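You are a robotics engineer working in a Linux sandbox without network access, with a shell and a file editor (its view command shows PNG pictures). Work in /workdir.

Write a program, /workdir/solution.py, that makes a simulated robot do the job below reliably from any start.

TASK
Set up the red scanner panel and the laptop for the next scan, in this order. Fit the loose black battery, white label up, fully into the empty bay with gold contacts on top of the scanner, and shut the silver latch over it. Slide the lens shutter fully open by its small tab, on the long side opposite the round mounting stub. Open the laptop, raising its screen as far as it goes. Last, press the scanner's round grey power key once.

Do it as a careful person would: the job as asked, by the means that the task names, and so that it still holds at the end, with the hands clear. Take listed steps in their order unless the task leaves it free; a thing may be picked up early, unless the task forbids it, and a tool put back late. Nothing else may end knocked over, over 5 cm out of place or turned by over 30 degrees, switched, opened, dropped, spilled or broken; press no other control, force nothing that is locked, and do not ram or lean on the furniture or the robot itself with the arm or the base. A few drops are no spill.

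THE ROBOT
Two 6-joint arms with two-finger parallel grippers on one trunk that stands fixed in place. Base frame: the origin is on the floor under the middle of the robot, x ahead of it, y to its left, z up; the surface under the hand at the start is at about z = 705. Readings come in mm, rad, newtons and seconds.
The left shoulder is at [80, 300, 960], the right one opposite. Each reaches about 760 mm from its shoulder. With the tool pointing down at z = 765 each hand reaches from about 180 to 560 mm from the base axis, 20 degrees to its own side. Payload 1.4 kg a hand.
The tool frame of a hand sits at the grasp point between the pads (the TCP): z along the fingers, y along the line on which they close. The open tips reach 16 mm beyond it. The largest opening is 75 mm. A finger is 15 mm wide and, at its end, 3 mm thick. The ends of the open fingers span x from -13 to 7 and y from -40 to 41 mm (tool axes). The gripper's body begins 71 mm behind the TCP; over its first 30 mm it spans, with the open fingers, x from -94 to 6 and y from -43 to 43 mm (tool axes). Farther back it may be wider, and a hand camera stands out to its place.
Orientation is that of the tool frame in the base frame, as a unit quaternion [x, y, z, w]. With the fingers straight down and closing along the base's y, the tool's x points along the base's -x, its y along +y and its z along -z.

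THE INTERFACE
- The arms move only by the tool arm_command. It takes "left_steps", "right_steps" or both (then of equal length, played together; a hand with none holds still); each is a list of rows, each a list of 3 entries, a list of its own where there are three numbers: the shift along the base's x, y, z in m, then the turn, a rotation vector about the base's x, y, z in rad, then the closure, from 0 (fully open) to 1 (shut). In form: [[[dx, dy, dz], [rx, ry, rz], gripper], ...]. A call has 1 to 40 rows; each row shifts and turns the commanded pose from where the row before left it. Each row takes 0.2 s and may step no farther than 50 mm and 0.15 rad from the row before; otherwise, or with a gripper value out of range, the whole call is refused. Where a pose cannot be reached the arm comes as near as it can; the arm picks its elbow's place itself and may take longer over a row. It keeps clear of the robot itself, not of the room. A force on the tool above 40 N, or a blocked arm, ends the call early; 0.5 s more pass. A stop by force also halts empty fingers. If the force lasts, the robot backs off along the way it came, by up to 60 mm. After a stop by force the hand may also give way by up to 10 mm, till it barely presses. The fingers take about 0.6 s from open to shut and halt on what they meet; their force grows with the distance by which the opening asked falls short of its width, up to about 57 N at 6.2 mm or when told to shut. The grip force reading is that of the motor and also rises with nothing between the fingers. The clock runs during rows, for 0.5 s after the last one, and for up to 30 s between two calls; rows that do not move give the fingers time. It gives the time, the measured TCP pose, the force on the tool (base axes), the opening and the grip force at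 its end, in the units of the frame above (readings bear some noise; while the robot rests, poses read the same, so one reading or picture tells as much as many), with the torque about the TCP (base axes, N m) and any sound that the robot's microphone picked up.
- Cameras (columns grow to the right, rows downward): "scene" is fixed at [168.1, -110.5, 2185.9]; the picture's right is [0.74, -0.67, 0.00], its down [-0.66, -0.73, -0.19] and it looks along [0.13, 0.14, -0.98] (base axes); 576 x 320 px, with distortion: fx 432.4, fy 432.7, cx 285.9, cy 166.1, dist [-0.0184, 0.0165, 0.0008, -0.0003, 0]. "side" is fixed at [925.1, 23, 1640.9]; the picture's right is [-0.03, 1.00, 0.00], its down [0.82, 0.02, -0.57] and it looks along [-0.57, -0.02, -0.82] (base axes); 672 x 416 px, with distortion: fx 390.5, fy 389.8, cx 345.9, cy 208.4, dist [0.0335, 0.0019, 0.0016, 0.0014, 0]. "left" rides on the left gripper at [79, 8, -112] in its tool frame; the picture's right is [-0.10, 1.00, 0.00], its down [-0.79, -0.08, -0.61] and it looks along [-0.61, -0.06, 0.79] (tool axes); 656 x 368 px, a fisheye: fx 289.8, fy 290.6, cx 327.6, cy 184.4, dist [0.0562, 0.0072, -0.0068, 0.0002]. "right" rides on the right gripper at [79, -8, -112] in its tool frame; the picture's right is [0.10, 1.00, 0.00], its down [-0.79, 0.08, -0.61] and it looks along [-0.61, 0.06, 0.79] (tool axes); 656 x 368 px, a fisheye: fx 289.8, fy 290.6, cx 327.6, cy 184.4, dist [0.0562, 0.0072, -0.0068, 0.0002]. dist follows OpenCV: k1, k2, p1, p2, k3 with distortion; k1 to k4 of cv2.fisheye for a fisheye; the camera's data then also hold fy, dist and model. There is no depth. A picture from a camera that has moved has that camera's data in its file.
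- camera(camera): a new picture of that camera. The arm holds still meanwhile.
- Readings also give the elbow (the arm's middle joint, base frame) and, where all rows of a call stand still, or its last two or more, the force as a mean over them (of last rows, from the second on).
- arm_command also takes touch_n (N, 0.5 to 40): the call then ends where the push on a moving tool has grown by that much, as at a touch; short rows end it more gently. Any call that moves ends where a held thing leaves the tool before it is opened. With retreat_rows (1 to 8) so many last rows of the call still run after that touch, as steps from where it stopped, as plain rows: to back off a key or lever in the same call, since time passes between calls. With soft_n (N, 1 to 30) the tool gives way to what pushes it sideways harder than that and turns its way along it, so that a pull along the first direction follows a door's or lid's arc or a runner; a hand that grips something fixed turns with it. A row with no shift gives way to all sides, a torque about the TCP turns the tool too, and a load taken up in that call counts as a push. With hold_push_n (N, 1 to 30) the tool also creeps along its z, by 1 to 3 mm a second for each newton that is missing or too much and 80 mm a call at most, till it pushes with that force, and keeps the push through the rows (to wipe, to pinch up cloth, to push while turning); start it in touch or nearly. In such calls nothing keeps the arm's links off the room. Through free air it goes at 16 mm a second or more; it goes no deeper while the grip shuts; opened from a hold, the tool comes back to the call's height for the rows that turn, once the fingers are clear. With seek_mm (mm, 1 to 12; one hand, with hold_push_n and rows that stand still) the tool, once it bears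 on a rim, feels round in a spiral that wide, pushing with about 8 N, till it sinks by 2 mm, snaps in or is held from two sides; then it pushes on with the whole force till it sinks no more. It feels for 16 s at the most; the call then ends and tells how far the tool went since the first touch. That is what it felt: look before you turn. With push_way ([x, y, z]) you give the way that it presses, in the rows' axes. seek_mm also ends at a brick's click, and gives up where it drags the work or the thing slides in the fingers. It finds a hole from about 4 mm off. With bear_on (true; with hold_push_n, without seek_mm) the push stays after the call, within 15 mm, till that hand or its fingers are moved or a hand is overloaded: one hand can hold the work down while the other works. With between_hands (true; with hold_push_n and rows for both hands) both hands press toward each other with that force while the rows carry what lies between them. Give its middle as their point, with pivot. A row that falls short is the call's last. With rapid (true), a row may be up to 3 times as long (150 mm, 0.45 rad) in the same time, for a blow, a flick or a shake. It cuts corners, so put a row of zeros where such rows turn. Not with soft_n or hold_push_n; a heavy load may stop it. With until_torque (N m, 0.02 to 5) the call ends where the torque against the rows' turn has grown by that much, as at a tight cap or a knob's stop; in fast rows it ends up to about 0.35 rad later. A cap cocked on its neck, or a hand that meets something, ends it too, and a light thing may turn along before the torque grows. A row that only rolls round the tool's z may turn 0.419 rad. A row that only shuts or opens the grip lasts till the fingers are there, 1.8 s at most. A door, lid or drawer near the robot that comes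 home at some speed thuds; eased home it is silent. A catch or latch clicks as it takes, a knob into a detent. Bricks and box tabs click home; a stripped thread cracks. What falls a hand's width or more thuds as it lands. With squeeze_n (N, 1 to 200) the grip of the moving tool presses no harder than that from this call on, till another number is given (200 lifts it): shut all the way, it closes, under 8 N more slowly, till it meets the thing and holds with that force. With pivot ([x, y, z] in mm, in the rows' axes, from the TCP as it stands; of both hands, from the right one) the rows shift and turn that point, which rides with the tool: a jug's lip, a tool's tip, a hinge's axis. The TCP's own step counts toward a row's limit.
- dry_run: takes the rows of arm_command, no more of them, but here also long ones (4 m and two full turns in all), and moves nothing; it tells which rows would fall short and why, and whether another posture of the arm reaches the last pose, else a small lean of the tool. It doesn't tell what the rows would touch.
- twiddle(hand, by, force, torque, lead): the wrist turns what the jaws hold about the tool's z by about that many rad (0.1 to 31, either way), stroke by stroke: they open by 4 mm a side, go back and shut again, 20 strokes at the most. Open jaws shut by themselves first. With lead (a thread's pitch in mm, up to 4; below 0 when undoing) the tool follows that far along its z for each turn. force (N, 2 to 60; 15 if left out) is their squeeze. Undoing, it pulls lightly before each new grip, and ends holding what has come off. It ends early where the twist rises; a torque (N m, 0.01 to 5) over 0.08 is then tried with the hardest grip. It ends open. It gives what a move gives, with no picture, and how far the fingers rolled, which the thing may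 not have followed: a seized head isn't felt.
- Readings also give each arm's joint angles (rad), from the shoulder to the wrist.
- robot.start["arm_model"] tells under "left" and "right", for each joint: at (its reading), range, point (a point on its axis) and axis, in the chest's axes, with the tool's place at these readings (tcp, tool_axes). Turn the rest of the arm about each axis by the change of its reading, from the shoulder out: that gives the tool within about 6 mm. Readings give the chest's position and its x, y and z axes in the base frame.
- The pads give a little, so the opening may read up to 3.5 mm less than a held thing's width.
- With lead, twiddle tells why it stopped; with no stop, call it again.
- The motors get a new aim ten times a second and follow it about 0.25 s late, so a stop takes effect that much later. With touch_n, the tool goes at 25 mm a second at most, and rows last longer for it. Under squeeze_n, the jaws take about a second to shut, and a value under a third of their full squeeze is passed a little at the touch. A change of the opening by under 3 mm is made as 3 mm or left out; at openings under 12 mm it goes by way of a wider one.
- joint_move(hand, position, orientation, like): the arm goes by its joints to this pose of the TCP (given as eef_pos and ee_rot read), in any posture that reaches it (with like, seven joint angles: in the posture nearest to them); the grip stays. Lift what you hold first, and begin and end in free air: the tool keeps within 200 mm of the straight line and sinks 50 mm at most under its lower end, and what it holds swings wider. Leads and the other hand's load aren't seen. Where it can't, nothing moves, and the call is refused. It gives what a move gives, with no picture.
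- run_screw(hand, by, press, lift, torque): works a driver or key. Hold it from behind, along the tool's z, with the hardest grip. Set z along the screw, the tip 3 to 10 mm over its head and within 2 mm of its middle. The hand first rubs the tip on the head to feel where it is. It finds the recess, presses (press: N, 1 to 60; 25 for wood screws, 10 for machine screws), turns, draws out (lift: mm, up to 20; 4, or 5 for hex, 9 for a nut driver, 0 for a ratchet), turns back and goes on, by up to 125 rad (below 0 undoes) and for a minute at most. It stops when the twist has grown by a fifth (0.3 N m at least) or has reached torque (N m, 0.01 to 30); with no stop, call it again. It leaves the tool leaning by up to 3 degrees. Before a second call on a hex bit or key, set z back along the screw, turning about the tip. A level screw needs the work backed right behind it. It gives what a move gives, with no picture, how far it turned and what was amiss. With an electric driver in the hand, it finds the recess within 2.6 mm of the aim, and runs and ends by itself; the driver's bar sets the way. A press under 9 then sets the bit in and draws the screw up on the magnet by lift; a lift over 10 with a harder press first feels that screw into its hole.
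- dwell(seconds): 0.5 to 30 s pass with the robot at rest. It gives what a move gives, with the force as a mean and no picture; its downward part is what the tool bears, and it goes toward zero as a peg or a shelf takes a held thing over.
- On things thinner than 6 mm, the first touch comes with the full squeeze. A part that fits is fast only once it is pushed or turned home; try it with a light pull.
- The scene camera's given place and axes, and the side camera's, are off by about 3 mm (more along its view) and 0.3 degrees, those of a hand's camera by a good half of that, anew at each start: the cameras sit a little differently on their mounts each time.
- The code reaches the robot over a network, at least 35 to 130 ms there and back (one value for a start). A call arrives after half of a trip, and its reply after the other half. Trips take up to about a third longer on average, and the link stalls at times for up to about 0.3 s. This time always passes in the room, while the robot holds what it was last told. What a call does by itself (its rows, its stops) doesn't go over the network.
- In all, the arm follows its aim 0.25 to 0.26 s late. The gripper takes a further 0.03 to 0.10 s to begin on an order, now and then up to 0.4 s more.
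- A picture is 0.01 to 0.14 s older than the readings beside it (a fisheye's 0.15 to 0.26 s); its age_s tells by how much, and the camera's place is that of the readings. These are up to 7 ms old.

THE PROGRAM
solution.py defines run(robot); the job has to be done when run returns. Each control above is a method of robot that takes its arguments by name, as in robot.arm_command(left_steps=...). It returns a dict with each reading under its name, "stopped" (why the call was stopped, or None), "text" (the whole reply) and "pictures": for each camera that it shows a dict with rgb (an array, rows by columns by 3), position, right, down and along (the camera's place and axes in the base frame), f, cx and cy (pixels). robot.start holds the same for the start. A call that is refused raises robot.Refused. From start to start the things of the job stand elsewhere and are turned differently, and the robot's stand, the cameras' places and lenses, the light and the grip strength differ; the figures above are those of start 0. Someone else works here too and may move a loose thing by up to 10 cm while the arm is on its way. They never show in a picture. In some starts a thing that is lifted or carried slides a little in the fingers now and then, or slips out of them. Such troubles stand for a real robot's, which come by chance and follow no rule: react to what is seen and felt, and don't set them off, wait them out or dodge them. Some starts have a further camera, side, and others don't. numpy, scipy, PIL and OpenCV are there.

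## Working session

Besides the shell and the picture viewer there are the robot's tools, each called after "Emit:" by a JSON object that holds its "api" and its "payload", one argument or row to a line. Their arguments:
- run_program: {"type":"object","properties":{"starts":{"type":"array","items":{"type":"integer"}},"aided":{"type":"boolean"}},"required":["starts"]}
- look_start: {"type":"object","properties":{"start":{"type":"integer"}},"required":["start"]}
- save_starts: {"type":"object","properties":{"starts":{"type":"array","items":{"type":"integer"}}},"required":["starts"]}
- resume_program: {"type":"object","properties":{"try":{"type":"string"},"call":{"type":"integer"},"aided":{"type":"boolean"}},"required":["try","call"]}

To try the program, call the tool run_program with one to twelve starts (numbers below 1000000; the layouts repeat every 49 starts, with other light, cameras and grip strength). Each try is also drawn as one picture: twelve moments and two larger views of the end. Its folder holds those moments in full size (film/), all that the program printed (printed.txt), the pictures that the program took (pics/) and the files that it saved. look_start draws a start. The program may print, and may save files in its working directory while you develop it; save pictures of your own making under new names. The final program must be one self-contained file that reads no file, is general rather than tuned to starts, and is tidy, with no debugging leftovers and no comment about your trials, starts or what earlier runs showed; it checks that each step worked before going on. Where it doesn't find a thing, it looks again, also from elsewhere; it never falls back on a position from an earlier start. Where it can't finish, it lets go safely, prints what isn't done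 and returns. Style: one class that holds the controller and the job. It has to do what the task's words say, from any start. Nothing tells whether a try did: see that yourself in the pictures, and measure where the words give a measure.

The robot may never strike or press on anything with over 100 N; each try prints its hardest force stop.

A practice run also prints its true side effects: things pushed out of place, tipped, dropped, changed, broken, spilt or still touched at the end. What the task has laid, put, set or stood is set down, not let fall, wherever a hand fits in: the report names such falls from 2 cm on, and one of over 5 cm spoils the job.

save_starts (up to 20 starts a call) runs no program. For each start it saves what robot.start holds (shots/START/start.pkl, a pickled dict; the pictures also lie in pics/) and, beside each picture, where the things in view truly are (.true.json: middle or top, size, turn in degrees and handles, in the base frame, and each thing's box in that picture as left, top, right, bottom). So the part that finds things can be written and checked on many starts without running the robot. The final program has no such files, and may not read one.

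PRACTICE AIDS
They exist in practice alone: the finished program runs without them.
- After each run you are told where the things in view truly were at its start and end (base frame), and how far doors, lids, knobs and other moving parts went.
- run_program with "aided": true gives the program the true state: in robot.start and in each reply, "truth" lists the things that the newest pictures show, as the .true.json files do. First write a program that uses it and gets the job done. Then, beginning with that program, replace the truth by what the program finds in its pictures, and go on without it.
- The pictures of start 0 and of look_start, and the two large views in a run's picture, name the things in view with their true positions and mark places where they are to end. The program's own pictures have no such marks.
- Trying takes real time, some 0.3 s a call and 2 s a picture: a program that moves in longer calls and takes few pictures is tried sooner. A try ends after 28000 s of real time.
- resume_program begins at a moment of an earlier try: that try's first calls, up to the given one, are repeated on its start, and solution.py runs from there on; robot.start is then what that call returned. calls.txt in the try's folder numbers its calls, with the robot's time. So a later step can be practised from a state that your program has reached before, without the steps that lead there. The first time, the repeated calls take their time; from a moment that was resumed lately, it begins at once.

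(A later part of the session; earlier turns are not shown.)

View /workdir/v/a.png

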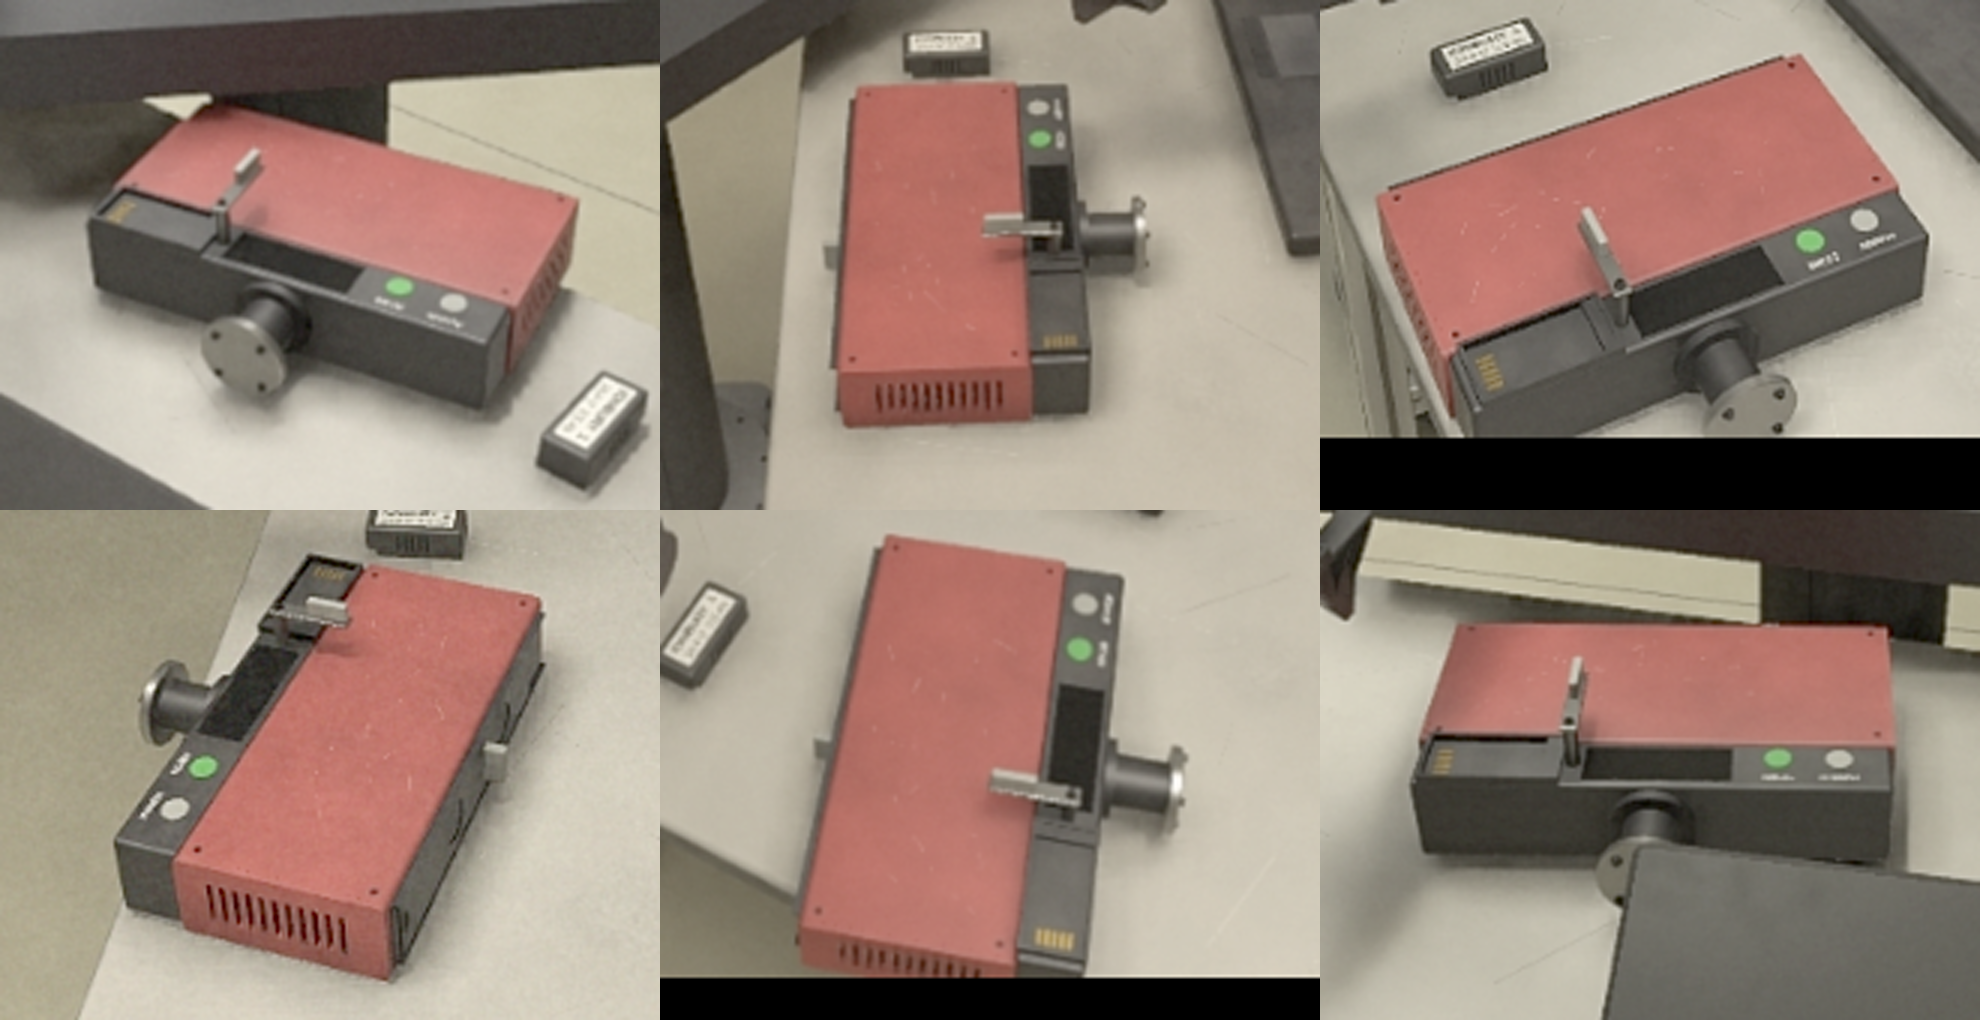

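View /workdir/v/b.png

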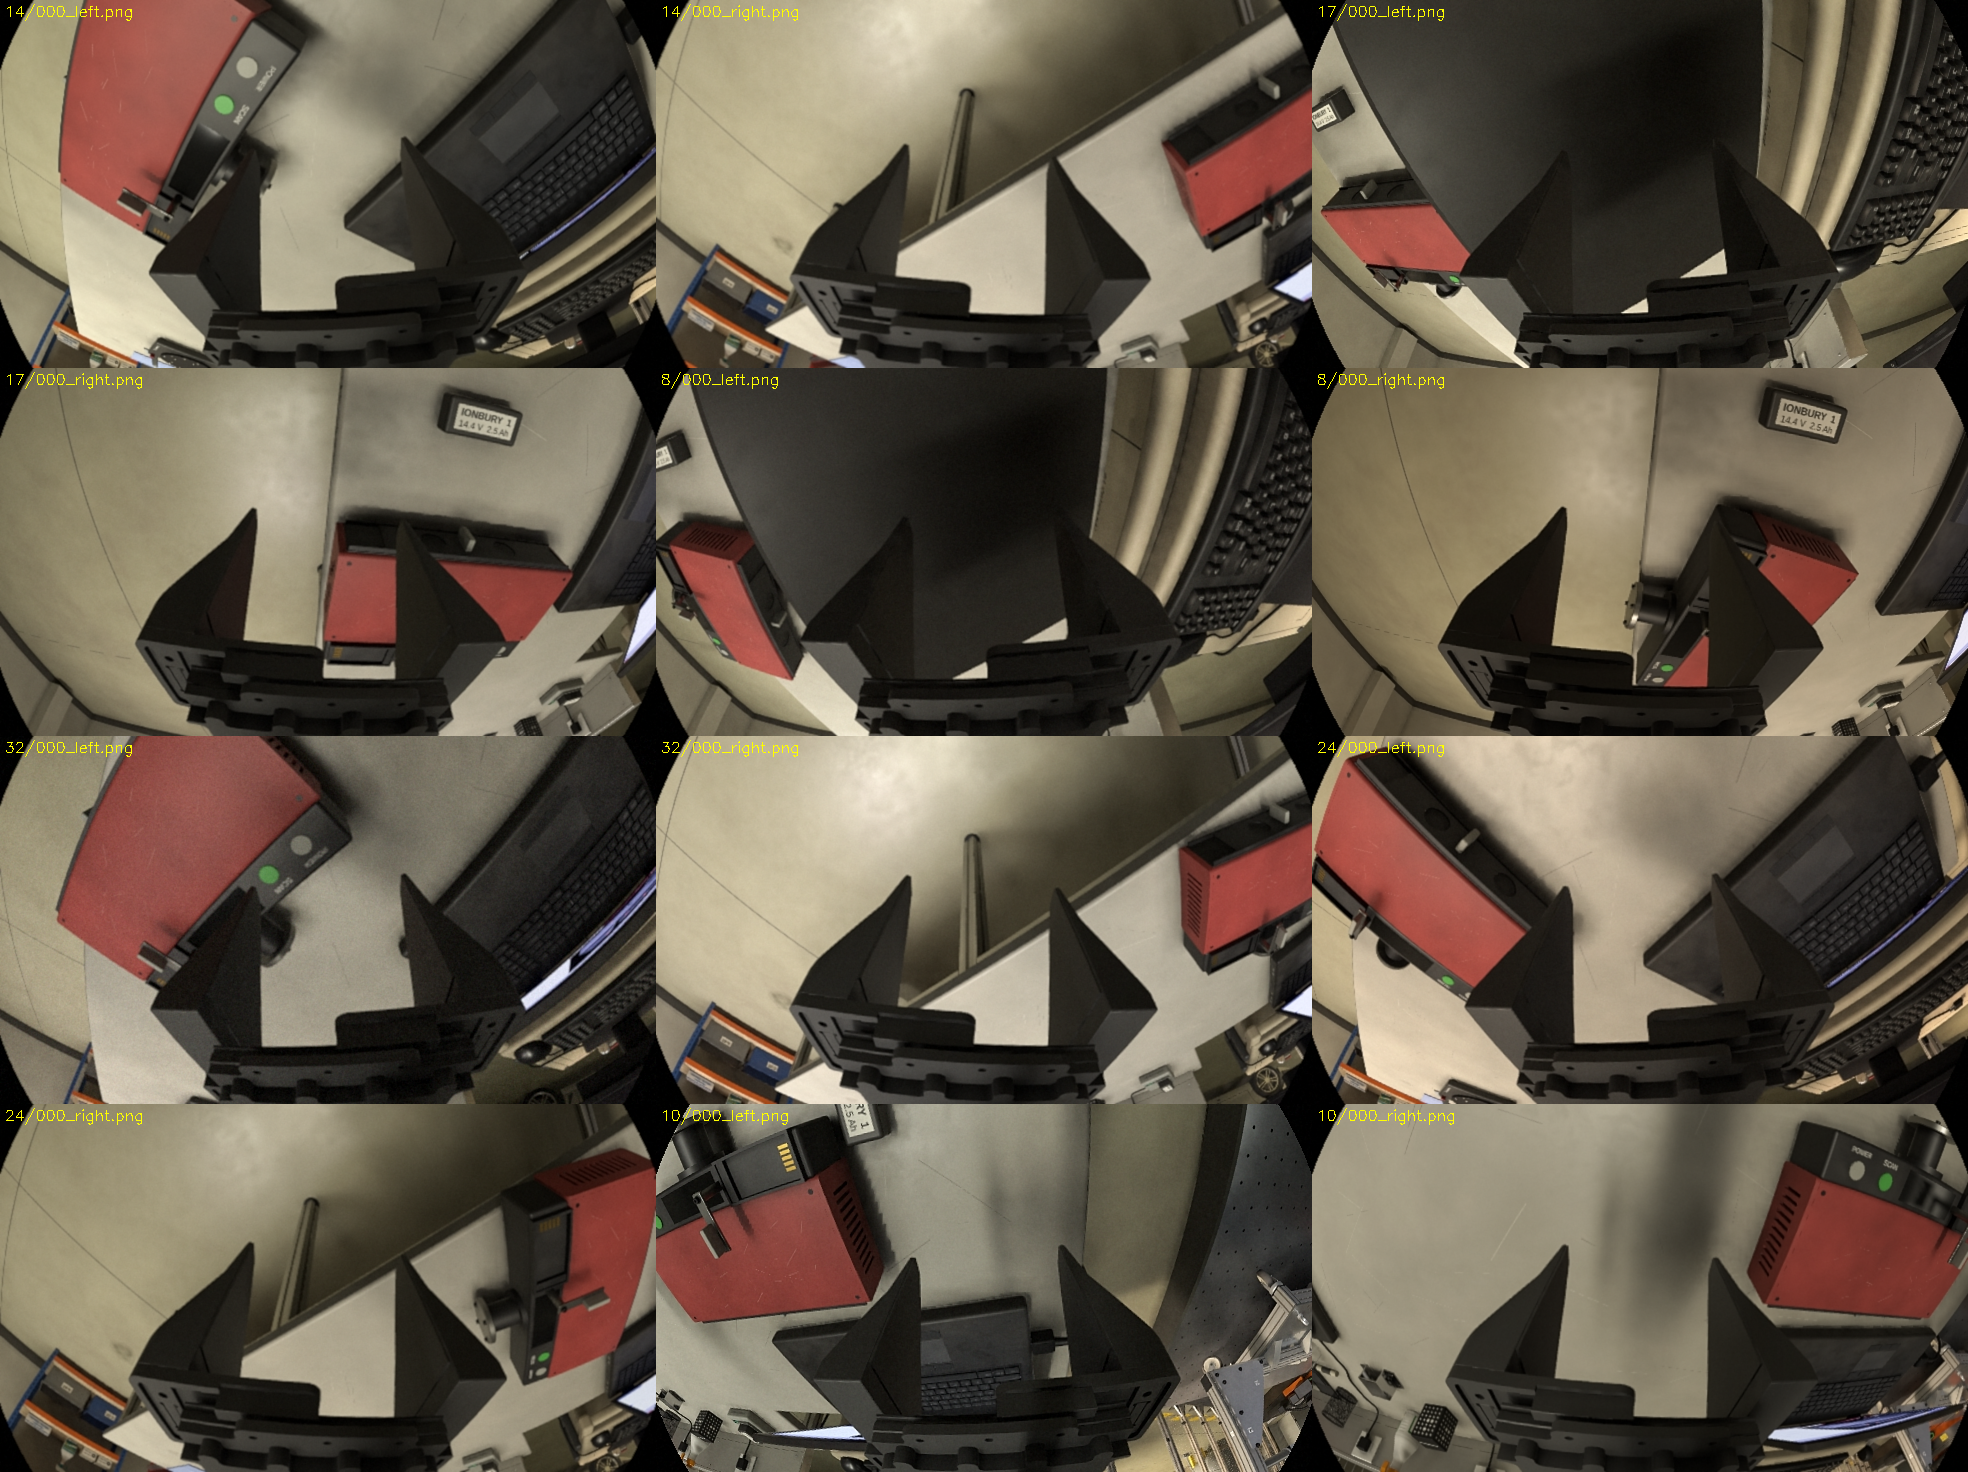

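```bash
cd /workdir; cat > tools/truth.py <<'E'
import json,pickle,numpy as np,glob
def truth(s):
    T={}
    for f in glob.glob(f'/workdir/shots/{s}/pics/000_*.true.json'):
        for t in json.load(open(f))['things']: T[t['name']]=t
    return T
def Rz(a): c,s=np.cos(a),np.sin(a); return np.array([[c,-s,0],[s,c,0],[0,0,1]])
E
cat > tools/local.py <<'E'
import sys; sys.path.insert(0,'tools')
from truth import *
from collections import defaultdict
D=defaultdict(list); names=set()
for s in range(49):
    T=truth(s); names|=set(T)
    sc=T['red scanner panel']; R=Rz(np.radians(sc['yaw'])); c=np.array(sc['centre']); c[2]=705
    for n in ['battery latch','lens shutter','scanner power key','scanner scan key']:
        if n not in T: continue
        t=T[n]
        for k in ['centre','pivot']:
            if k in t: D[n,k].append(R.T@(np.array(t[k])-c))
        D[n,'h'].append(R.T@(np.array(t['handles'][0])-c)); D[n,'axis'].append(R.T@t['axis'])
    lp=T['laptop']; R=Rz(np.radians(lp['yaw'])); c=np.array(lp['centre']); c[2]=705
    for n in T:
        if n.startswith('laptop ') and n!='laptop cord':
            t=T[n]
            for k in ['centre','pivot']:
                if k in t: D[n,k].append(R.T@(np.array(t[k])-c))
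            D[n,'h'].append(R.T@(np.array(t['handles'][0])-c)); D[n,'axis'].append(R.T@t['axis'])
    D['bat','c'].append(R.T@(np.array(T['battery pack']['centre'])-c))
for k,v in D.items(): print(k,np.round(np.mean(v,0),2),np.round(np.std(v,0),2),len(v))
print(names)
for s in [8,34,17]:
    for n,t in truth(s).items():
        if not any(w in n for w in ['laptop','scanner','lens','battery latch','battery pack']): print(s,t)
import pickle
for s in range(0,49,3):
    d=pickle.load(open(f'shots/{s}/start.pkl','rb'))
    p=d['pictures']
    print(s,d['left_eef_pos'],d['right_eef_pos'],d['chest position'],np.round(p['scene']['position']),round(p['scene']['f']),p['scene']['rgb'].shape,p['left']['f'],p['left']['cx'],p['left']['cy'],p['left']['dist'],p['right']['f'],p['left']['rgb'].shape)
E
python3 tools/local.py
```

```text
Traceback (most recent call last):
  File "/workdir/tools/local.py", line 20, in <module>
    D[n,'h'].append(R.T@(np.array(t['handles'][0])-c)); D[n,'axis'].append(R.T@t['axis'])
                                  ~^^^^^^^^^^^
KeyError: 'handles'
```

```bash
cd /workdir; sed -i "s/if n.startswith('laptop ') and n!='laptop cord':/if n.startswith('laptop ') and 'handles' in T[n]:/" tools/local.py; python3 tools/local.py
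```

```text
('battery latch', 'centre') [-12.15  52.66 106.  ] [0.52 0.36 0.  ] 49
('battery latch', 'pivot') [-44.63  52.62  99.  ] [0.48 0.39 0.  ] 49
('battery latch', 'h') [ -5.63  52.62 110.  ] [0.41 0.39 0.  ] 49
('battery latch', 'axis') [ 0.  0. -1.] [0. 0. 0.] 49
('lens shutter', 'centre') [125.49 -13.26  37.  ] [0.39 0.82 0.  ] 49
('lens shutter', 'h') [134.4   12.14  37.  ] [0.39 0.89 0.  ] 49
('lens shutter', 'axis') [0. 1. 0.] [0.01 0.   0.  ] 49
('scanner power key', 'centre') [ -39.63 -121.91   70.  ] [0.77 0.36 0.  ] 49
('scanner power key', 'h') [ -39.63 -121.91   71.  ] [0.77 0.36 0.  ] 49
('scanner power key', 'axis') [ 0.  0. -1.] [0. 0. 0.] 49
('scanner scan key', 'centre') [-39.69 -81.94  70.  ] [0.65 0.43 0.  ] 48
('scanner scan key', 'h') [-39.69 -81.94  71.  ] [0.65 0.43 0.  ] 48
('scanner scan key', 'axis') [ 0.  0. -1.] [0. 0. 0.] 48
('laptop lid', 'centre') [ 29.22  21.45 110.  ] [0.17 0.14 0.  ] 49
('laptop lid', 'pivot') [ 30.3  137.65  40.  ] [0.13 0.1  0.  ] 49
('laptop lid', 'h') [ 29.14 -93.63 176.  ] [0.1  0.11 0.  ] 49
('laptop lid', 'axis') [-1.  0.  0.] [0. 0. 0.] 49
('laptop space key', 'centre') [-28.61 -14.45  33.  ] [0.43 0.14 0.  ] 49
('laptop space key', 'h') [-28.61 -14.45  35.  ] [0.43 0.14 0.  ] 49
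('laptop space key', 'axis') [ 0.  0. -1.] [0. 0. 0.] 49
('laptop escape key', 'centre') [-143.89   81.68   33.  ] [0.09 0.09 0.  ] 35
('laptop escape key', 'h') [-143.89   81.68   35.  ] [0.09 0.09 0.  ] 35
('laptop escape key', 'axis') [ 0.  0. -1.] [0. 0. 0.] 35
('laptop enter key', 'centre') [109.48  22.38  33.  ] [0.34 0.17 0.  ] 40
('laptop enter key', 'h') [109.48  22.38  35.  ] [0.34 0.17 0.  ] 40
('laptop enter key', 'axis') [ 0.  0. -1.] [0. 0. 0.] 40
('bat', 'c') [ -53.58 -411.69   15.  ] [0.15 0.18 0.  ] 49
('laptop power key', 'centre') [208.   109.26  33.  ] [0. 0. 0.] 5
('laptop power key', 'h') [208.   109.26  34.  ] [0. 0. 0.] 5
('laptop power key', 'axis') [ 0.  0. -1.] [0. 0. 0.] 5
{'laptop escape key', 'laptop space key', 'scanner scan key', 'laptop lid', 'keyboard', 'red scanner panel', 'laptop power key', 'scanner power key', 'laptop cord', 'keyboard enter key', 'battery pack', 'computer mouse', 'laptop plug', 'laptop enter key', 'battery latch', 'lens shutter', 'monitor', 'laptop'}
8 {'name': 'keyboard enter key', 'centre': [481.0, 575.0, 807.0], 'handles': [[481.0, 575.0, 811.0]], 'moves': 'slides', 'axis': [0.0, 0.0, -1.0], 'now': -0.0, 'shut_open': [0.0, 2.0], 'box': [574, 174, 598, 208]}
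8 {'name': 'keyboard', 'centre': [407.0, 588.0, 798.0], 'size': [410.0, 148.0, 27.0], 'yaw': 0.0, 'tilt': 0, 'foot_top_z': [785.0, 812.0], 'box': [440, -157, 676, 276]}
8 {'name': 'computer mouse', 'centre': [651.0, 563.0, 802.0], 'size': [66.0, 112.0, 33.0], 'yaw': 8.0, 'tilt': 0, 'foot_top_z': [785.0, 818.0], 'box': [509, 263, 551, 301]}
8 {'name': 'monitor', 'centre': [461.0, 769.0, 1022.0], 'size': [617.0, 220.0, 475.0], 'yaw': -10.0, 'tilt': 0, 'foot_top_z': [785.0, 1260.0], 'box': [490, 79, 674, 513]}
34 {'name': 'keyboard enter key', 'centre': [481.0, 575.0, 807.0], 'handles': [[481.0, 575.0, 811.0]], 'moves': 'slides', 'axis': [0.0, 0.0, -1.0], 'now': -0.0, 'shut_open': [0.0, 2.0], 'box': [588, 129, 613, 168]}
34 {'name': 'keyboard', 'centre': [407.0, 588.0, 798.0], 'size': [410.0, 148.0, 27.0], 'yaw': 0.0, 'tilt': 0, 'foot_top_z': [785.0, 812.0], 'box': [448, -155, 678, 237]}
34 {'name': 'computer mouse', 'centre': [651.0, 563.0, 802.0], 'size': [66.0, 112.0, 33.0], 'yaw': 8.0, 'tilt': 0, 'foot_top_z': [785.0, 818.0], 'box': [506, 224, 577, 272]}
34 {'name': 'monitor', 'centre': [461.0, 769.0, 1022.0], 'size': [617.0, 220.0, 475.0], 'yaw': -10.0, 'tilt': 0, 'foot_top_z': [785.0, 1260.0], 'box': [529, 53, 670, 484]}
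17 {'name': 'keyboard enter key', 'centre': [481.0, 575.0, 807.0], 'handles': [[481.0, 575.0, 811.0]], 'moves': 'slides', 'axis': [0.0, 0.0, -1.0], 'now': -0.0, 'shut_open': [0.0, 2.0], 'box': [590, 148, 614, 184]}
17 {'name': 'keyboard', 'centre': [407.0, 588.0, 798.0], 'size': [410.0, 148.0, 27.0], 'yaw': 0.0, 'tilt': 0, 'foot_top_z': [785.0, 812.0], 'box': [446, -156, 678, 252]}
17 {'name': 'computer mouse', 'centre': [651.0, 563.0, 802.0], 'size': [66.0, 112.0, 33.0], 'yaw': 8.0, 'tilt': 0, 'foot_top_z': [785.0, 818.0], 'box': [512, 242, 572, 285]}
17 {'name': 'monitor', 'centre': [461.0, 769.0, 1022.0], 'size': [617.0, 220.0, 475.0], 'yaw': -10.0, 'tilt': 0, 'foot_top_z': [785.0, 1260.0], 'box': [511, 83, 674, 506]}
0 [397.7, 303.2, 885.9] [397.8, -302.7, 884.4] [0.2, 0.0, 960.3] [ 168. -110. 2186.] 432 (320, 576, 3) 289.8 327.6 184.4 [ 0.0562  0.0072 -0.0068  0.0002] 289.8 (368, 656, 3)
3 [397.4, 300.7, 885.9] [398.1, -300.8, 884.8] [-0.1, 0.1, 960.1] [ 361.   76. 1800.] 398 (320, 576, 3) 289.8 327.6 184.4 [ 0.0562  0.0072 -0.0068  0.0002] 289.8 (368, 656, 3)
6 [395.1, 300.2, 889.1] [397.4, -300.4, 884.3] [0.0, -0.1, 959.9] [ 390.  216. 1789.] 432 (320, 576, 3) 289.8 327.6 184.4 [ 0.0562  0.0072 -0.0068  0.0002] 289.8 (368, 656, 3)
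9 [398.5, 303.0, 884.8] [394.6, -299.6, 884.1] [-0.1, -0.0, 959.8] [  61.   51. 1769.] 300 (320, 576, 3) 289.8 327.6 184.4 [ 0.0562  0.0072 -0.0068  0.0002] 289.8 (368, 656, 3)
12 [398.4, 298.8, 884.3] [397.9, -297.8, 874.7] [-0.0, 0.1, 960.1] [ 589. -274. 1786.] 363 (320, 576, 3) 289.8 327.6 184.4 [ 0.0562  0.0072 -0.0068  0.0002] 289.8 (368, 656, 3)
15 [399.9, 300.9, 885.8] [397.8, -297.4, 884.3] [0.2, -0.1, 960.1] [ 177.  150. 1826.] 388 (320, 576, 3) 289.8 327.6 184.4 [ 0.0562  0.0072 -0.0068  0.0002] 289.8 (368, 656, 3)
18 [394.3, 298.3, 889.0] [398.2, -301.0, 884.3] [0.0, -0.0, 959.7] [ 632. -181. 1779.] 275 (320, 576, 3) 289.8 327.6 184.4 [ 0.0562  0.0072 -0.0068  0.0002] 289.8 (368, 656, 3)
21 [396.8, 301.2, 886.6] [397.9, -299.5, 885.5] [0.1, 0.1, 959.9] [ 157.  -75. 2161.] 401 (320, 576, 3) 289.8 327.6 184.4 [ 0.0562  0.0072 -0.0068  0.0002] 289.8 (368, 656, 3)
24 [397.4, 297.8, 885.6] [397.4, -300.5, 884.4] [0.0, 0.2, 959.9] [ 283.  -76. 1850.] 255 (320, 576, 3) 289.8 327.6 184.4 [ 0.0562  0.0072 -0.0068  0.0002] 289.8 (368, 656, 3)
27 [397.5, 298.7, 885.4] [398.1, -302.4, 884.3] [0.0, 0.1, 959.9] [ 665. -211. 1756.] 302 (320, 576, 3) 289.8 327.6 184.4 [ 0.0562  0.0072 -0.0068  0.0002] 289.8 (368, 656, 3)
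30 [397.3, 300.3, 884.9] [396.4, -300.7, 884.3] [0.0, 0.0, 960.0] [ 450. -164. 1837.] 401 (320, 576, 3) 289.8 327.6 184.4 [ 0.0562  0.0072 -0.0068  0.0002] 289.8 (368, 656, 3)
33 [396.5, 301.8, 885.0] [398.5, -300.0, 884.5] [-0.1, -0.0, 960.0] [ 359.   56. 1877.] 236 (320, 576, 3) 289.8 327.6 184.4 [ 0.0562  0.0072 -0.0068  0.0002] 289.8 (368, 656, 3)
36 [394.2, 299.2, 891.1] [397.4, -302.3, 884.4] [0.0, -0.1, 960.0] [  12.  -40. 2075.] 432 (320, 576, 3) 289.8 327.6 184.4 [ 0.0562  0.0072 -0.0068  0.0002] 289.8 (368, 656, 3)
39 [396.4, 301.9, 887.9] [399.6, -300.2, 884.2] [-0.1, -0.1, 960.0] [ 118.  142. 1839.] 312 (320, 576, 3) 289.8 327.6 184.4 [ 0.0562  0.0072 -0.0068  0.0002] 289.8 (368, 656, 3)
42 [397.5, 297.5, 885.2] [397.0, -302.5, 884.5] [-0.1, 0.1, 960.0] [ 432.  -40. 1839.] 328 (320, 576, 3) 289.8 327.6 184.4 [ 0.0562  0.0072 -0.0068  0.0002] 289.8 (368, 656, 3)
45 [396.4, 299.8, 886.4] [398.7, -298.9, 884.3] [0.0, 0.1, 959.9] [ 114. -102. 1862.] 289 (320, 576, 3) 289.8 327.6 184.4 [ 0.0562  0.0072 -0.0068  0.0002] 289.8 (368, 656, 3)
48 [397.4, 300.0, 885.5] [397.7, -299.6, 884.3] [0.1, 0.1, 959.9] [ 243.  -14. 1854.] 312 (320, 576, 3) 289.8 327.6 184.4 [ 0.0562  0.0072 -0.0068  0.0002] 289.8 (368, 656, 3)
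```

```bash
cd /workdir; cat > tools/kin.py <<'E'
import numpy as np
from scipy.spatial.transform import Rotation as Rot
LO=np.array([-2.58309,-1.53589,0.03491,-1.53589,0.03491,-2.05949]); HI=np.array([3.01942,2.05949,3.05433,1.53589,3.10669,2.05949])
L1,L2,L3,OFF=264.0,252.2,73.8,0.2403
WT=np.array([44.0,0,166.3])
def rv(v): return Rot.from_rotvec(v).as_matrix()
def Rz(a): c,s=np.cos(a),np.sin(a); return np.array([[c,-s,0],[s,c,0],[0,0,1.]])
def Ry(a): c,s=np.cos(a),np.sin(a); return np.array([[c,0,s],[0,1.,0],[-s,0,c]])
def Rx(a): c,s=np.cos(a),np.sin(a); return np.array([[1.,0,0],[0,c,-s],[0,s,c]])
def fk(hand,q,pts=False):
    s=1 if hand=='left' else -1
    R=Rz(-s*q[0]); sh=np.array([60,300*s,960.])+R@[20,0,0]
    el=sh+R@Ry(q[1])@[0,0,L1]
    wr=el+R@Ry(q[1]+q[2]-OFF)@[0,0,L2]
    R=R@Ry(q[1]+q[2]+q[3]); W=wr+R@[0,0,L3]
    R=R@Rx(-s*(q[4]-np.pi/2))@Rz(-s*q[5])
    p=W+R@WT
    return (p,R,[sh,el,wr,W]) if pts else (p,R)
def ik(hand,p,R):
    s=1 if hand=='left' else -1
    W=p-R@WT-np.array([60,300*s,960.])
    psi=np.arctan2(W[1],W[0]); M=Rz(-psi)@R; z=M[:,2]
    th=np.arctan2(z[0],z[2])%(2*np.pi)
    a=np.arcsin(np.clip(-z[1],-1,1))
    N=Rx(-a)@Ry(-th)@M
    roll=np.arctan2(N[1,0],N[0,0])
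    u=np.hypot(W[0],W[1])-20-L3*np.sin(th); v=W[2]-L3*np.cos(th)
    d=np.hypot(u,v); c=(d*d-L1*L1-L2*L2)/(2*L1*L2)
    if abs(c)>1: return None
    b=np.arccos(c)
    q2=np.arctan2(u,v)-np.arctan2(L2*np.sin(b),L1+L2*np.cos(b))
    q=np.array([-s*psi,q2,b+OFF,th-q2-b-OFF,np.pi/2-s*a,-s*roll])
    return q
def margin(q): return -1 if q is None else float(min((q-LO).min(),(HI-q).min()))
if __name__=='__main__':
    import pickle
    for st in [0,12,36]:
        d=pickle.load(open(f'/workdir/shots/{st}/start.pkl','rb'))
        for h in ['left','right']:
            q=np.delete(d[h+'_joint angles'],2); p,R=fk(h,q)
            print(np.round(p,1),d[h+'_eef_pos'],np.round(Rot.from_matrix(R).as_quat(),3),d[h+'_ee_rot'],np.round(ik(h,p,R)-q,4))
    # check against the arm model at random angles
    m=d['arm_model']
    for h in ['left','right']:
        a=m[h]
        for k in range(3):
            q=LO*0.4+np.random.rand(6)*(HI-LO)*0.5; q7=np.insert(q,2,0)
            p=np.array(a['tcp']);R=np.array(a['tool_axes']).T
            for j in [6,5,4,3,1,0]:
                Q=rv(np.array(a['axis'][j])*(q7[j]-a['at'][j])); c=np.array(a['point'][j]); p=c+Q@(p-c); R=Q@R
            p2,R2=fk(h,q); print(np.round(p+[0,0,960]-p2,1),np.round(Rot.from_matrix(R@R2.T).as_rotvec(),3))
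E
python3 tools/kin.py
```

```text
[397.9 303.4 886.1] [397.7, 303.2, 885.9] [-0.001  1.     0.005  0.003] [-0.001, 1.0, 0.004, 0.002] [-0. -0.  0.  0.  0. -0.]
[ 397.5 -302.8  884.6] [397.8, -302.7, 884.4] [ 0.     1.    -0.003  0.001] [0.0, 1.0, -0.003, 0.002] [-0. -0.  0.  0.  0. -0.]
[398.3 298.5 884.7] [398.4, 298.8, 884.3] [0.004 1.    0.    0.002] [0.004, 1.0, 0.0, 0.003] [-0. -0.  0.  0.  0. -0.]
[ 397.7 -297.7  874.8] [397.9, -297.8, 874.7] [-0.005  1.     0.002  0.002] [-0.004, 1.0, 0.003, 0.002] [-0.  0.  0. -0.  0. -0.]
[394.2 299.4 891.3] [394.2, 299.2, 891.1] [ 0.005  1.     0.003 -0.006] [0.005, 1.0, 0.003, -0.006] [-0.  0. -0.  0.  0. -0.]
[ 397.  -302.4  884.8] [397.4, -302.3, 884.4] [-0.001  1.    -0.001  0.001] [0.0, 1.0, -0.001, 0.002] [-0.  0. -0.  0.  0. -0.]
[ 0.  -0.   0.2] [ 0. -0. -0.]
[ 0.2 -0.2 -0.1] [ 0. -0. -0.]
[ 0.3  0.  -0.1] [-0. -0.  0.]
[-0.1 -0.   0.2] [ 0. -0. -0.]
[ 0.1 -0.   0.1] [-0. -0.  0.]
[0.1 0.2 0.1] [ 0. -0.  0.]
```

```bash
cd /workdir; cat > tools/explib.py <<'E'
import pickle
class X:
    def __init__(s,robot):
        s.r=robot; s.last=robot.start; s.log=[robot.start]
        s.cmd={h:s.pose(h) for h in ('left','right')}
        s.g={h:max(0,1-s.last[h+'_width']/75) if s.last[h+'_finger_force']<5 else 1 for h in ('left','right')}
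        s.T={t['name']:t for t in robot.start.get('truth',[])}
    def pose(s,h): return np.array(s.last[h+'_eef_pos']),Rot.from_quat(s.last[h+'_ee_rot']).as_matrix()
    def rec(s,r):
        s.last=r; s.log.append(r)
        for t in r.get('truth',[]) or []: s.T[t['name']]=t
        return r
    def show(s,h,tag=''):
        p,R=s.pose(h); c,C=s.cmd[h]; r=s.last
        print(tag,h,'t',r['t'],'pos',np.round(p,1),'err',np.round(p-c,1),'rot',np.round(np.degrees(Rot.from_matrix(R@C.T).as_rotvec()),1),'F',r[h+'_ft_force'],'T',r[h+'_ft_torque'],'w',r[h+'_width'],r[h+'_finger_force'],'stop',r['stopped'])
    def rows(s,h,p,R,g,step=30,turn=0.12,start=None):
        c,C=start or s.cmd[h]; d=np.array(p)-c; w=Rot.from_matrix(R@C.T).as_rotvec()
        n=max(1,int(np.ceil(np.linalg.norm(d)/step)),int(np.ceil(np.linalg.norm(w)/turn)))
        return [[(d/n/1000).tolist(),(w/n).tolist(),g]]*n
    def go(s,h,p,R=None,g=None,step=30,turn=0.12,still=0,tag='',**kw):
        R=s.cmd[h][1] if R is None else R
        if g is not None: s.g[h]=g
        rows=s.rows(h,p,R,s.g[h],step,turn)+[[[0,0,0],[0,0,0],s.g[h]]]*still
        for i in range(0,len(rows),40):
            r=s.rec(s.r.arm_command(**{h+'_steps':rows[i:i+40]},**kw))
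            if r['stopped']: break
        s.cmd[h]=(np.array(p,float),R); s.show(h,tag)
        if r['stopped']: s.cmd[h]=s.pose(h)
        return r
    def pic(s,c):
        r=s.rec(s.r.camera(camera=c)); return r['pictures'][c]
    def save(s,name='log.pkl'): pickle.dump(s.log,open(name,'wb'))
DOWN=np.diag([-1.,1,-1])
def tool(yaw,pitch=0,side=0): return Rz(np.radians(yaw))@Ry(-np.radians(pitch))@Rx(np.radians(side))@DOWN
E
cat > tools/mk.sh <<'E'
#!/bin/bash
# build an experiment into solution.py
cd /workdir; (sed '/^if __name__/,$d' tools/kin.py; cat tools/explib.py; cat $1) > solution.py
E
chmod +x tools/mk.sh; mkdir -p exp; cat > exp/e1.py <<'E'
def run(robot):
    x=X(robot)
    print(robot.start.keys())
    h='left'
    r=x.go(h,[400,300,900],tool(0)); print(r['text']); print(r.keys(), r['pictures'].keys())
    r=x.go(h,[400,300,900],tool(0))
    r=x.go(h,[400,300,900],tool(0),still=3)
    for k in range(4): x.go(h,[402+2*k,300,900],tool(0))
    for k in range(4): x.go(h,[408,302+2*k,900],tool(0))
    for k in range(4): x.go(h,[408,308,902+2*k],tool(0))
    for p,R in [([330,200,850],tool(0)),([305,200,780],tool(0)),([305,200,780],tool(-60)),([300,200,800],tool(60)),([340,150,870],tool(60)),([335,110,850],tool(0)),([335,110,820],tool(-60)),([335,110,810],tool(-90)),([335,110,810],tool(-110)),([400,100,880],tool(-90)),([400,0,900],tool(-90)),([400,0,900],tool(-30)),([500,20,830],tool(-90,0,0)),([530,20,800],tool(-110,0,-15)),([450,200,900],tool(-30)),([400,300,900],tool(0))]:
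        x.go(h,p,R); r=x.pic(h)
    print(x.last['text'])
    h='right'
    for p,R in [([350,-150,880],tool(0)),([335,-116,820],tool(0)),([335,-116,820],tool(80)),([380,-50,880],tool(40)),([400,-300,890],tool(0))]:
        x.go(h,p,R); x.pic(h)
    x.save()
E
tools/mk.sh exp/e1.py
```

```text
(no output)
```

Emit:
{"api": "run_program", "payload": {
  "starts": [10],
  "aided": true
}}

```text
start 10: the program ran to its end; ended at 56 s after 57 calls; force stops 0; side effects: none; picture: runs/004_start10/film.png
truly, at the start (base frame, mm): red scanner panel middle [375.0, 6.0, 755.0], turned 0.0 degrees; battery latch middle [363.0, 59.0, 811.0], turned to 90.0 degrees (shut 0.0, open 90.0); lens shutter middle [500.0, -7.0, 742.0], slid to 0.0 (shut 0.0, open 34.0); laptop lid middle [737.0, 140.0, 815.0], turned to 30.0 degrees (shut 0.0, open 110.0); scanner power key middle [335.0, -116.0, 775.0], slid to -0.0 (shut 0.0, open 2.0); battery pack middle [300.0, 200.0, 720.0], turned -90.0 degrees; scanner scan key middle [335.0, -76.0, 775.0], slid to -0.0 (shut 0.0, open 2.0); laptop space key middle [698.0, 196.0, 738.0], slid to -0.0 (shut 0.0, open 2.0); laptop middle [714.0, 168.0, 725.0], turned -87.0 degrees; laptop escape key middle [788.0, 316.0, 738.0], slid to -0.0 (shut 0.0, open 2.0); laptop cord middle [616.0, 431.0, 540.0]; laptop enter key middle [742.0, 60.0, 738.0], slid to -0.0 (shut 0.0, open 2.0)
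truly, at the end (base frame, mm): red scanner panel middle [375.0, 6.0, 755.0], turned 0.0 degrees; battery latch middle [363.0, 59.0, 811.0], turned to 90.0 degrees (shut 0.0, open 90.0); lens shutter middle [500.0, -7.0, 742.0], slid to 0.0 (shut 0.0, open 34.0); laptop lid middle [737.0, 140.0, 815.0], turned to 30.0 degrees (shut 0.0, open 110.0); scanner power key middle [335.0, -116.0, 775.0], slid to -0.0 (shut 0.0, open 2.0); scanner scan key middle [335.0, -76.0, 775.0], slid to -0.0 (shut 0.0, open 2.0); battery pack middle [300.0, 200.0, 720.0], turned -90.0 degrees
truly, parts that move: battery latch turns from 0 (shut) to 90 (open) degrees: 90 at the start, 90 to 90 on the way, 90 at the end; lens shutter slides from 0 (shut) to 34 (open) mm: 0 at the start, 0 to 0 on the way, 0 at the end; laptop lid turns from 0 (shut) to 110 (open) degrees: 30 at the start, 30 to 30 on the way, 30 at the end; scanner power key slides from 0 (shut) to 2 (open) mm: -0 at the start, -0 to -0 on the way, -0 at the end; scanner scan key slides from 0 (shut) to 2 (open) mm: -0 at the start, -0 to -0 on the way, -0 at the end; laptop space key slides from 0 (shut) to 2 (open) mm: -0 at the start, -0 to -0 on the way, -0 at the end; laptop escape key slides from 0 (shut) to 2 (open) mm: -0 at the start, -0 to -0 on the way, -0 at the end; laptop enter key slides from 0 (shut) to 2 (open) mm: -0 at the start, -0 to -0 on the way, -0 at the end
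] T [-0.05, 0.06, -0.03] w 74.9 0.0 stop None
 left t 24.3 pos [339.  150.4 870.8] err [-1.   0.4  0.8] rot [-0.2 -0.3 -0.2] F [-4.8, 3.6, -0.1] T [-0.02, -0.08, -0.1] w 74.9 0.1 stop None
 left t 26.9 pos [333.8 111.9 852. ] err [-1.2  1.9  2. ] rot [-0.1 -0.1  0.6] F [-0.3, 1.0, -0.8] T [0.02, 0.05, 0.03] w 74.9 0.1 stop None
 left t 29.6 pos [335.6 109.1 824.4] err [ 0.6 -0.9  4.4] rot [-0.4 -0.4  0.7] F [2.0, -0.9, 0.3] T [0.0, 0.08, 0.06] w 74.9 0.0 stop None
 left t 31.3 pos [333.8 111.5 808.7] err [-1.2  1.5 -1.3] rot [0.4 0.4 0.3] F [2.5, -3.2, -0.3] T [0.05, 0.01, 0.05] w 74.9 0.1 stop None
 left t 32.6 pos [333.2 111.9 807.2] err [-1.8  1.9 -2.8] rot [0.5 0.6 0.3] F [2.5, -2.7, -1.5] T [0.05, 0.03, 0.03] w 74.9 0.0 stop None
 left t 34.1 pos [398.3  98.9 882.4] err [-1.7 -1.1  2.4] rot [ 0.  -0.3 -0.6] F [-6.8, 4.7, -0.3] T [-0.06, -0.02, -0.01] w 74.9 0.0 stop None
 left t 35.6 pos [398.9   2.5 903.9] err [-1.1  2.5  3.9] rot [-0.2 -0.3 -0.4] F [-7.7, 8.4, -3.1] T [-0.09, -0.02, -0.06] w 74.9 0.1 stop None
 left t 38.2 pos [399.1  -1.  899.4] err [-0.9 -1.  -0.6] rot [-0.  -0.1 -0.6] F [5.4, -4.2, 2.3] T [0.03, 0.03, -0.04] w 74.9 0.0 stop None
 left t 39.3 pos [412.9   3.3 893.3] err [-87.1 -16.7  63.3] rot [-0.7 -0.3 50.2] F [1.0, -1.0, 1.7] T [-0.03, 0.07, 0.01] w 74.9 0.0 stop None
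 left t 40.2 pos [413.4   4.5 889.8] err [-116.6  -15.5   89.8] rot [  3.6 -15.4  69. ] F [0.1, -0.4, 1.0] T [0.03, 0.07, 0.03] w 74.9 0.1 stop None
 left t 43.3 pos [335.6 182.6 985.2] err [-114.4  -17.4   85.2] rot [  6.2 -14.6  68.6] F [3.5, -1.6, -0.1] T [-0.06, 0.03, -0.04] w 74.9 0.1 stop None
 left t 45.1 pos [287.4 283.3 986.9] err [-112.6  -16.7   86.9] rot [12.7 -9.9 68.5] F [3.4, -1.0, 1.9] T [0.01, -0.02, 0.0] w 74.9 0.1 stop None
taken
 right t 47.0 pos [ 348.7 -152.5  877.7] err [-1.3 -2.5 -2.3] rot [-0.2  0.6  0.2] F [-2.0, -1.2, -0.8] T [0.0, -0.03, 0.02] w 74.9 0.1 stop None
 right t 48.3 pos [ 338.  -116.6  823.3] err [ 3.  -0.6  3.3] rot [ 0.3 -0.5  0.1] F [1.3, -0.3, 1.3] T [-0.04, 0.01, 0.07] w 74.9 0.1 stop None
 right t 51.5 pos [ 334.9 -117.5  816.1] err [-0.1 -1.5 -3.9] rot [-0.4  0.7 -0.6] F [2.2, 0.7, -1.3] T [-0.01, 0.04, -0.08] w 74.9 0.2 stop None
 right t 53.4 pos [379.9 -50.6 882.8] err [-0.1 -0.6  2.8] rot [ 0.3 -0.2  0.3] F [-7.1, -4.1, -1.3] T [0.02, -0.08, 0.06] w 74.9 0.1 stop None
 right t 55.9 pos [ 400.8 -298.6  885.5] err [ 0.8  1.4 -4.5] rot [-0.2  0.3  0.1] F [5.9, -0.1, -0.2] T [-0.06, -0.02, -0.03] w 74.9 0.1 stop None
```

```bash
cd /workdir; ls runs/004_start10 runs/004_start10/pics | head -80 | tr '\n' ' '; echo; head -c 5500 runs/004_start10/printed.txt; head -8 runs/004_start10/calls.txt | cut -c1-200
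```

```text
runs/004_start10: calls.txt film film.png log.pkl pics printed.txt solution.py  runs/004_start10/pics: 000_left.json 000_left.png 000_right.json 000_right.png 000_scene.json 000_scene.png 000_side.json 000_side.png 019_left.json 019_left.png 021_left.json 021_left.png 024_left.json 024_left.png 026_left.json 026_left.png 029_left.json 029_left.png 031_left.json 031_left.png 034_left.json 034_left.png 036_left.json 036_left.png 038_left.json 038_left.png 040_left.json 040_left.png 043_left.json 043_left.png 045_left.json 045_left.png 047_left.json 047_left.png 049_left.json 049_left.png 052_left.json 052_left.png 054_left.json 054_left.png 056_right.json 056_right.png 058_right.json 058_right.png 061_right.json 061_right.png 063_right.json 063_right.png 066_right.json 066_right.png 
dict_keys(['stopped', 'text', 't', 'left_eef_pos', 'left_ee_rot', 'left_ft_force', 'left_ft_torque', 'left_width', 'left_finger_force', 'left_joint angles', 'left_elbow', 'right_eef_pos', 'right_ee_rot', 'right_ft_force', 'right_ft_torque', 'right_width', 'right_finger_force', 'right_joint angles', 'right_elbow', 'chest position', 'chest axes', 'truth', 'pictures', 'arm_model'])
 left t 0.8 pos [397.3 298.6 896. ] err [-2.7 -1.4 -4. ] rot [-0.2  0.5 -0.3] F [-1.6, 0.1, -1.3] T [-0.01, -0.03, 0.0] w 74.9 0.1 stop None
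t: 0.8
left_eef_pos: [397.3, 298.6, 896.0]
left_ee_rot: [0.003, 1.0, -0.002, -0.004]
left_ft_force: [-1.6, 0.1, -1.3]
left_ft_torque: [-0.01, -0.03, 0.0]
left_width: 74.9
left_finger_force: 0.1
left_joint angles: [0.003, 0.466, 0.0, 1.587, 1.1, 1.567, -0.002]
left_elbow: [198.1, 300.0, 1196.2]
right_eef_pos: [398.2, -302.2, 884.6]
right_ee_rot: [0.0, 1.0, -0.002, 0.003]
right_ft_force: [0.4, -0.7, -0.8]
right_ft_torque: [0.01, 0.02, -0.01]
right_width: 74.9
right_finger_force: 0.1
right_joint angles: [-0.005, 0.468, 0.0, 1.628, 1.042, 1.574, -0.005]
right_elbow: [199.0, -301.2, 1196.0]
left joints allow a turn about the tool's z of: [2.094, -2.094]
chest position: [-0.1, -0.1, 960.0]
chest axes: [[1.0, 0.0, 0.0], [0.0, 1.0, 0.0], [0.0, 0.0, 1.0]]
dict_keys(['stopped', 'text', 't', 'left_eef_pos', 'left_ee_rot', 'left_ft_force', 'left_ft_torque', 'left_width', 'left_finger_force', 'left_joint angles', 'left_elbow', 'right_eef_pos', 'right_ee_rot', 'right_ft_force', 'right_ft_torque', 'right_width', 'right_finger_force', 'right_joint angles', 'right_elbow', "left joints allow a turn about the tool's z of", 'chest position', 'chest axes', 'truth', 'pictures']) dict_keys([])
 left t 1.6 pos [397.4 298.6 896. ] err [-2.6 -1.4 -4. ] rot [-0.2  0.5 -0.3] F [-1.3, -0.1, -2.3] T [-0.04, -0.05, -0.02] w 74.9 0.1 stop None
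 left t 3.1 pos [397.5 298.6 896.1] err [-2.5 -1.4 -3.9] rot [-0.2  0.5 -0.3] F [-1.3, 0.3, -1.7] T [-0.03, 0.0, -0.02] w 74.9 0.0 stop None
 left t 3.9 pos [400.  298.7 898.5] err [-2.  -1.3 -1.5] rot [-0.2  0.1 -0.3] F [-2.9, -0.1, -1.2] T [-0.01, -0.06, -0.03] w 74.9 0.0 stop None
 left t 4.7 pos [403.1 298.4 901.1] err [-0.9 -1.6  1.1] rot [-0.2 -0.3 -0.3] F [-4.7, -1.1, -0.8] T [-0.04, -0.06, -0.05] w 74.9 0.2 stop None
 left t 5.5 pos [405.2 298.6 901.7] err [-0.8 -1.4  1.7] rot [-0.2 -0.5 -0.2] F [-5.1, 0.5, -0.2] T [-0.06, -0.05, -0.03] w 74.9 0.1 stop None
 left t 6.4 pos [406.  298.2 901.7] err [-2.  -1.8  1.7] rot [-0.2 -0.3 -0.3] F [-6.3, 0.3, -2.0] T [-0.02, -0.01, -0.05] w 74.9 0.2 stop None
 left t 7.2 pos [407.  300.3 901.5] err [-1.  -1.7  1.5] rot [-0.2 -0.3 -0.1] F [0.4, -0.6, 0.0] T [0.02, 0.01, 0.03] w 74.9 0.1 stop None
 left t 8.0 pos [406.8 301.9 901.4] err [-1.2 -2.1  1.4] rot [-0.2 -0.2  0.1] F [-6.4, -1.3, -1.5] T [0.02, -0.06, 0.05] w 74.9 0.0 stop None
 left t 8.8 pos [407.1 304.  901.6] err [-0.9 -2.   1.6] rot [-0.2 -0.3  0.1] F [-4.6, -0.6, -1.0] T [-0.05, -0.03, 0.01] w 74.9 0.1 stop None
 left t 9.6 pos [407.8 306.  901.7] err [-0.2 -2.   1.7] rot [-0.2 -0.3  0.2] F [0.6, -1.0, -0.2] T [-0.05, 0.01, 0.09] w 74.9 0.0 stop None
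 left t 10.4 pos [406.9 306.1 902. ] err [-1.1 -1.9  0. ] rot [-0.2 -0.1  0.2] F [-7.4, -0.9, -2.2] T [-0.06, -0.04, 0.11] w 74.9 0.1 stop None
 left t 11.3 pos [407.4 306.1 904.1] err [-0.6 -1.9  0.1] rot [-0.2 -0.2  0.2] F [-3.9, 0.0, -0.7] T [-0.06, -0.04, 0.05] w 74.9 0.1 stop None
 left t 12.1 pos [406.3 306.1 904.3] err [-1.7 -1.9 -1.7] rot [-0.2  0.1  0.2] F [-2.9, -0.9, -0.9] T [-0.02, -0.05, 0.06] w 74.9 0.1 stop None
 left t 12.9 pos [406.6 306.  906.4] err [-1.4 -2.  -1.6] rot [-0.2  0.2  0.1] F [-3.4, -0.5, -1.6] T [-0.02, -0.04, 0.03] w 74.9 0.0 stop None
 left t 14.6 pos [330.6 200.4 849.2] err [ 0.6  0.4 -0.8] rot [-0.2  0.6 -0.3] F [4.6, -1.2, -0.3] T [-0.04, 0.06, -0.06] w 74.9 0.0 stop None
 left t 15.9 pos [311.3 200.  790.9] err [ 6.3  0.  10.9] rot [-0.3 -0.6 -0.1] F [2.6, 0.8, 7.1] T [-0.39, -0.07, 0.01] w 74.9 0.1 stop None
 left t 18.4 pos [335.5 190.9 792.2] err [30.5 -9.1 12.2] rot [-1.5 -6.5  0.7] F [4.5, 0.0, 6.7] T [-0.13, 0.06, 0.18] w 74.5 0.0 stop None
 left t 22.8 pos [299.5 198.1 799. ] err [-0.5 -1.9 -1. ] rot [ 0.1  0.5 -0.7] F [4.0, -1.1, -1.1] T [-0.05, 0.06, -0.03] w 74.9 0.0 stop None
 left t 24.3 pos [339.  150.4 870.8] err [-1.   0.4  0.8] rot [-0.2 -0.3 -0.2] F [-4.8, 3.6, -0.1] T [-0.02, -0.08, -0.1] w 74.9 0.1 stop None
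 left t 26.9 pos [333.8 111.9 852. ] err [-1.2  1.9  2. ] rot [-0.1 -0.1  0.6] F [-0.3, 1.0, -0.8] T [0.02, 0.05, 0.03] w 74.9 0.1 stop None
 left t 29.6 pos [335.6 109.1 824.4] err [ 0.6 -0.9  4.4] rot [-0.4 -0.4  0.7] F [2.0, -0.9, 0.3] T [0.0, 0.08, 0.06] w 74.9 0.0 stop None
 left t 31.3 pos [333.8 111.5 808.7] err [-1.2  1.5 -1.3] rot [0.4 0.4 0.3] F [2.5, -3.2, -0.3] T [0.05, 0.01, 0.05] w 74.9 0.1 stop None
 left t 32.6 pos [333.2 111.9 807.2] err [-1.8  1.9 -2.8] rot [0.5 0.6 0.3] F [2.5, -2.7, -1.5] T [0.05, 0.03, 0.03] w 74.9 0.0 stop None
 left t 34.1 pos [398.3  98.9 882.4] err [-1.7 -1.1  2.4] rot [ 0.  -0.3 -0.6] F [-6.8, 4.7, -0.3] T [-0.06, -0.02, -0.01] w 74.9 0.0 stop None
 left t 35.6 pos [398.9   2.5 903.9] err [-1.1  2.5  3.9] rot [-0.2 -0.3 -0.4] F [-7.7, 8.4, -3.1] T [-0.09, -0.02, -0.06] w 74.9 0.1 stop None
 left t 38.2 pos [399.1  -1.  899.4] err [-0.9 -1.  -0.6] rot [-0.  -0.1 -0.6] F [5.4, -4.2, 2.3] T [0.03, 0.03, -0.04] w 74.9 0.0 stop None
 left t 39.3 pos [412.9   3.3 893.3] err [-87.1 -16.7  63.3] rot [-0.7 -0.3 50.2] F [1.0, -1.1 0.8 s arm_command
2 1.6 s arm_command
3 3.1 s arm_command
4 3.9 s arm_command
5 4.7 s arm_command
6 5.5 s arm_command
7 6.4 s arm_command
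8 7.2 s arm_command
```

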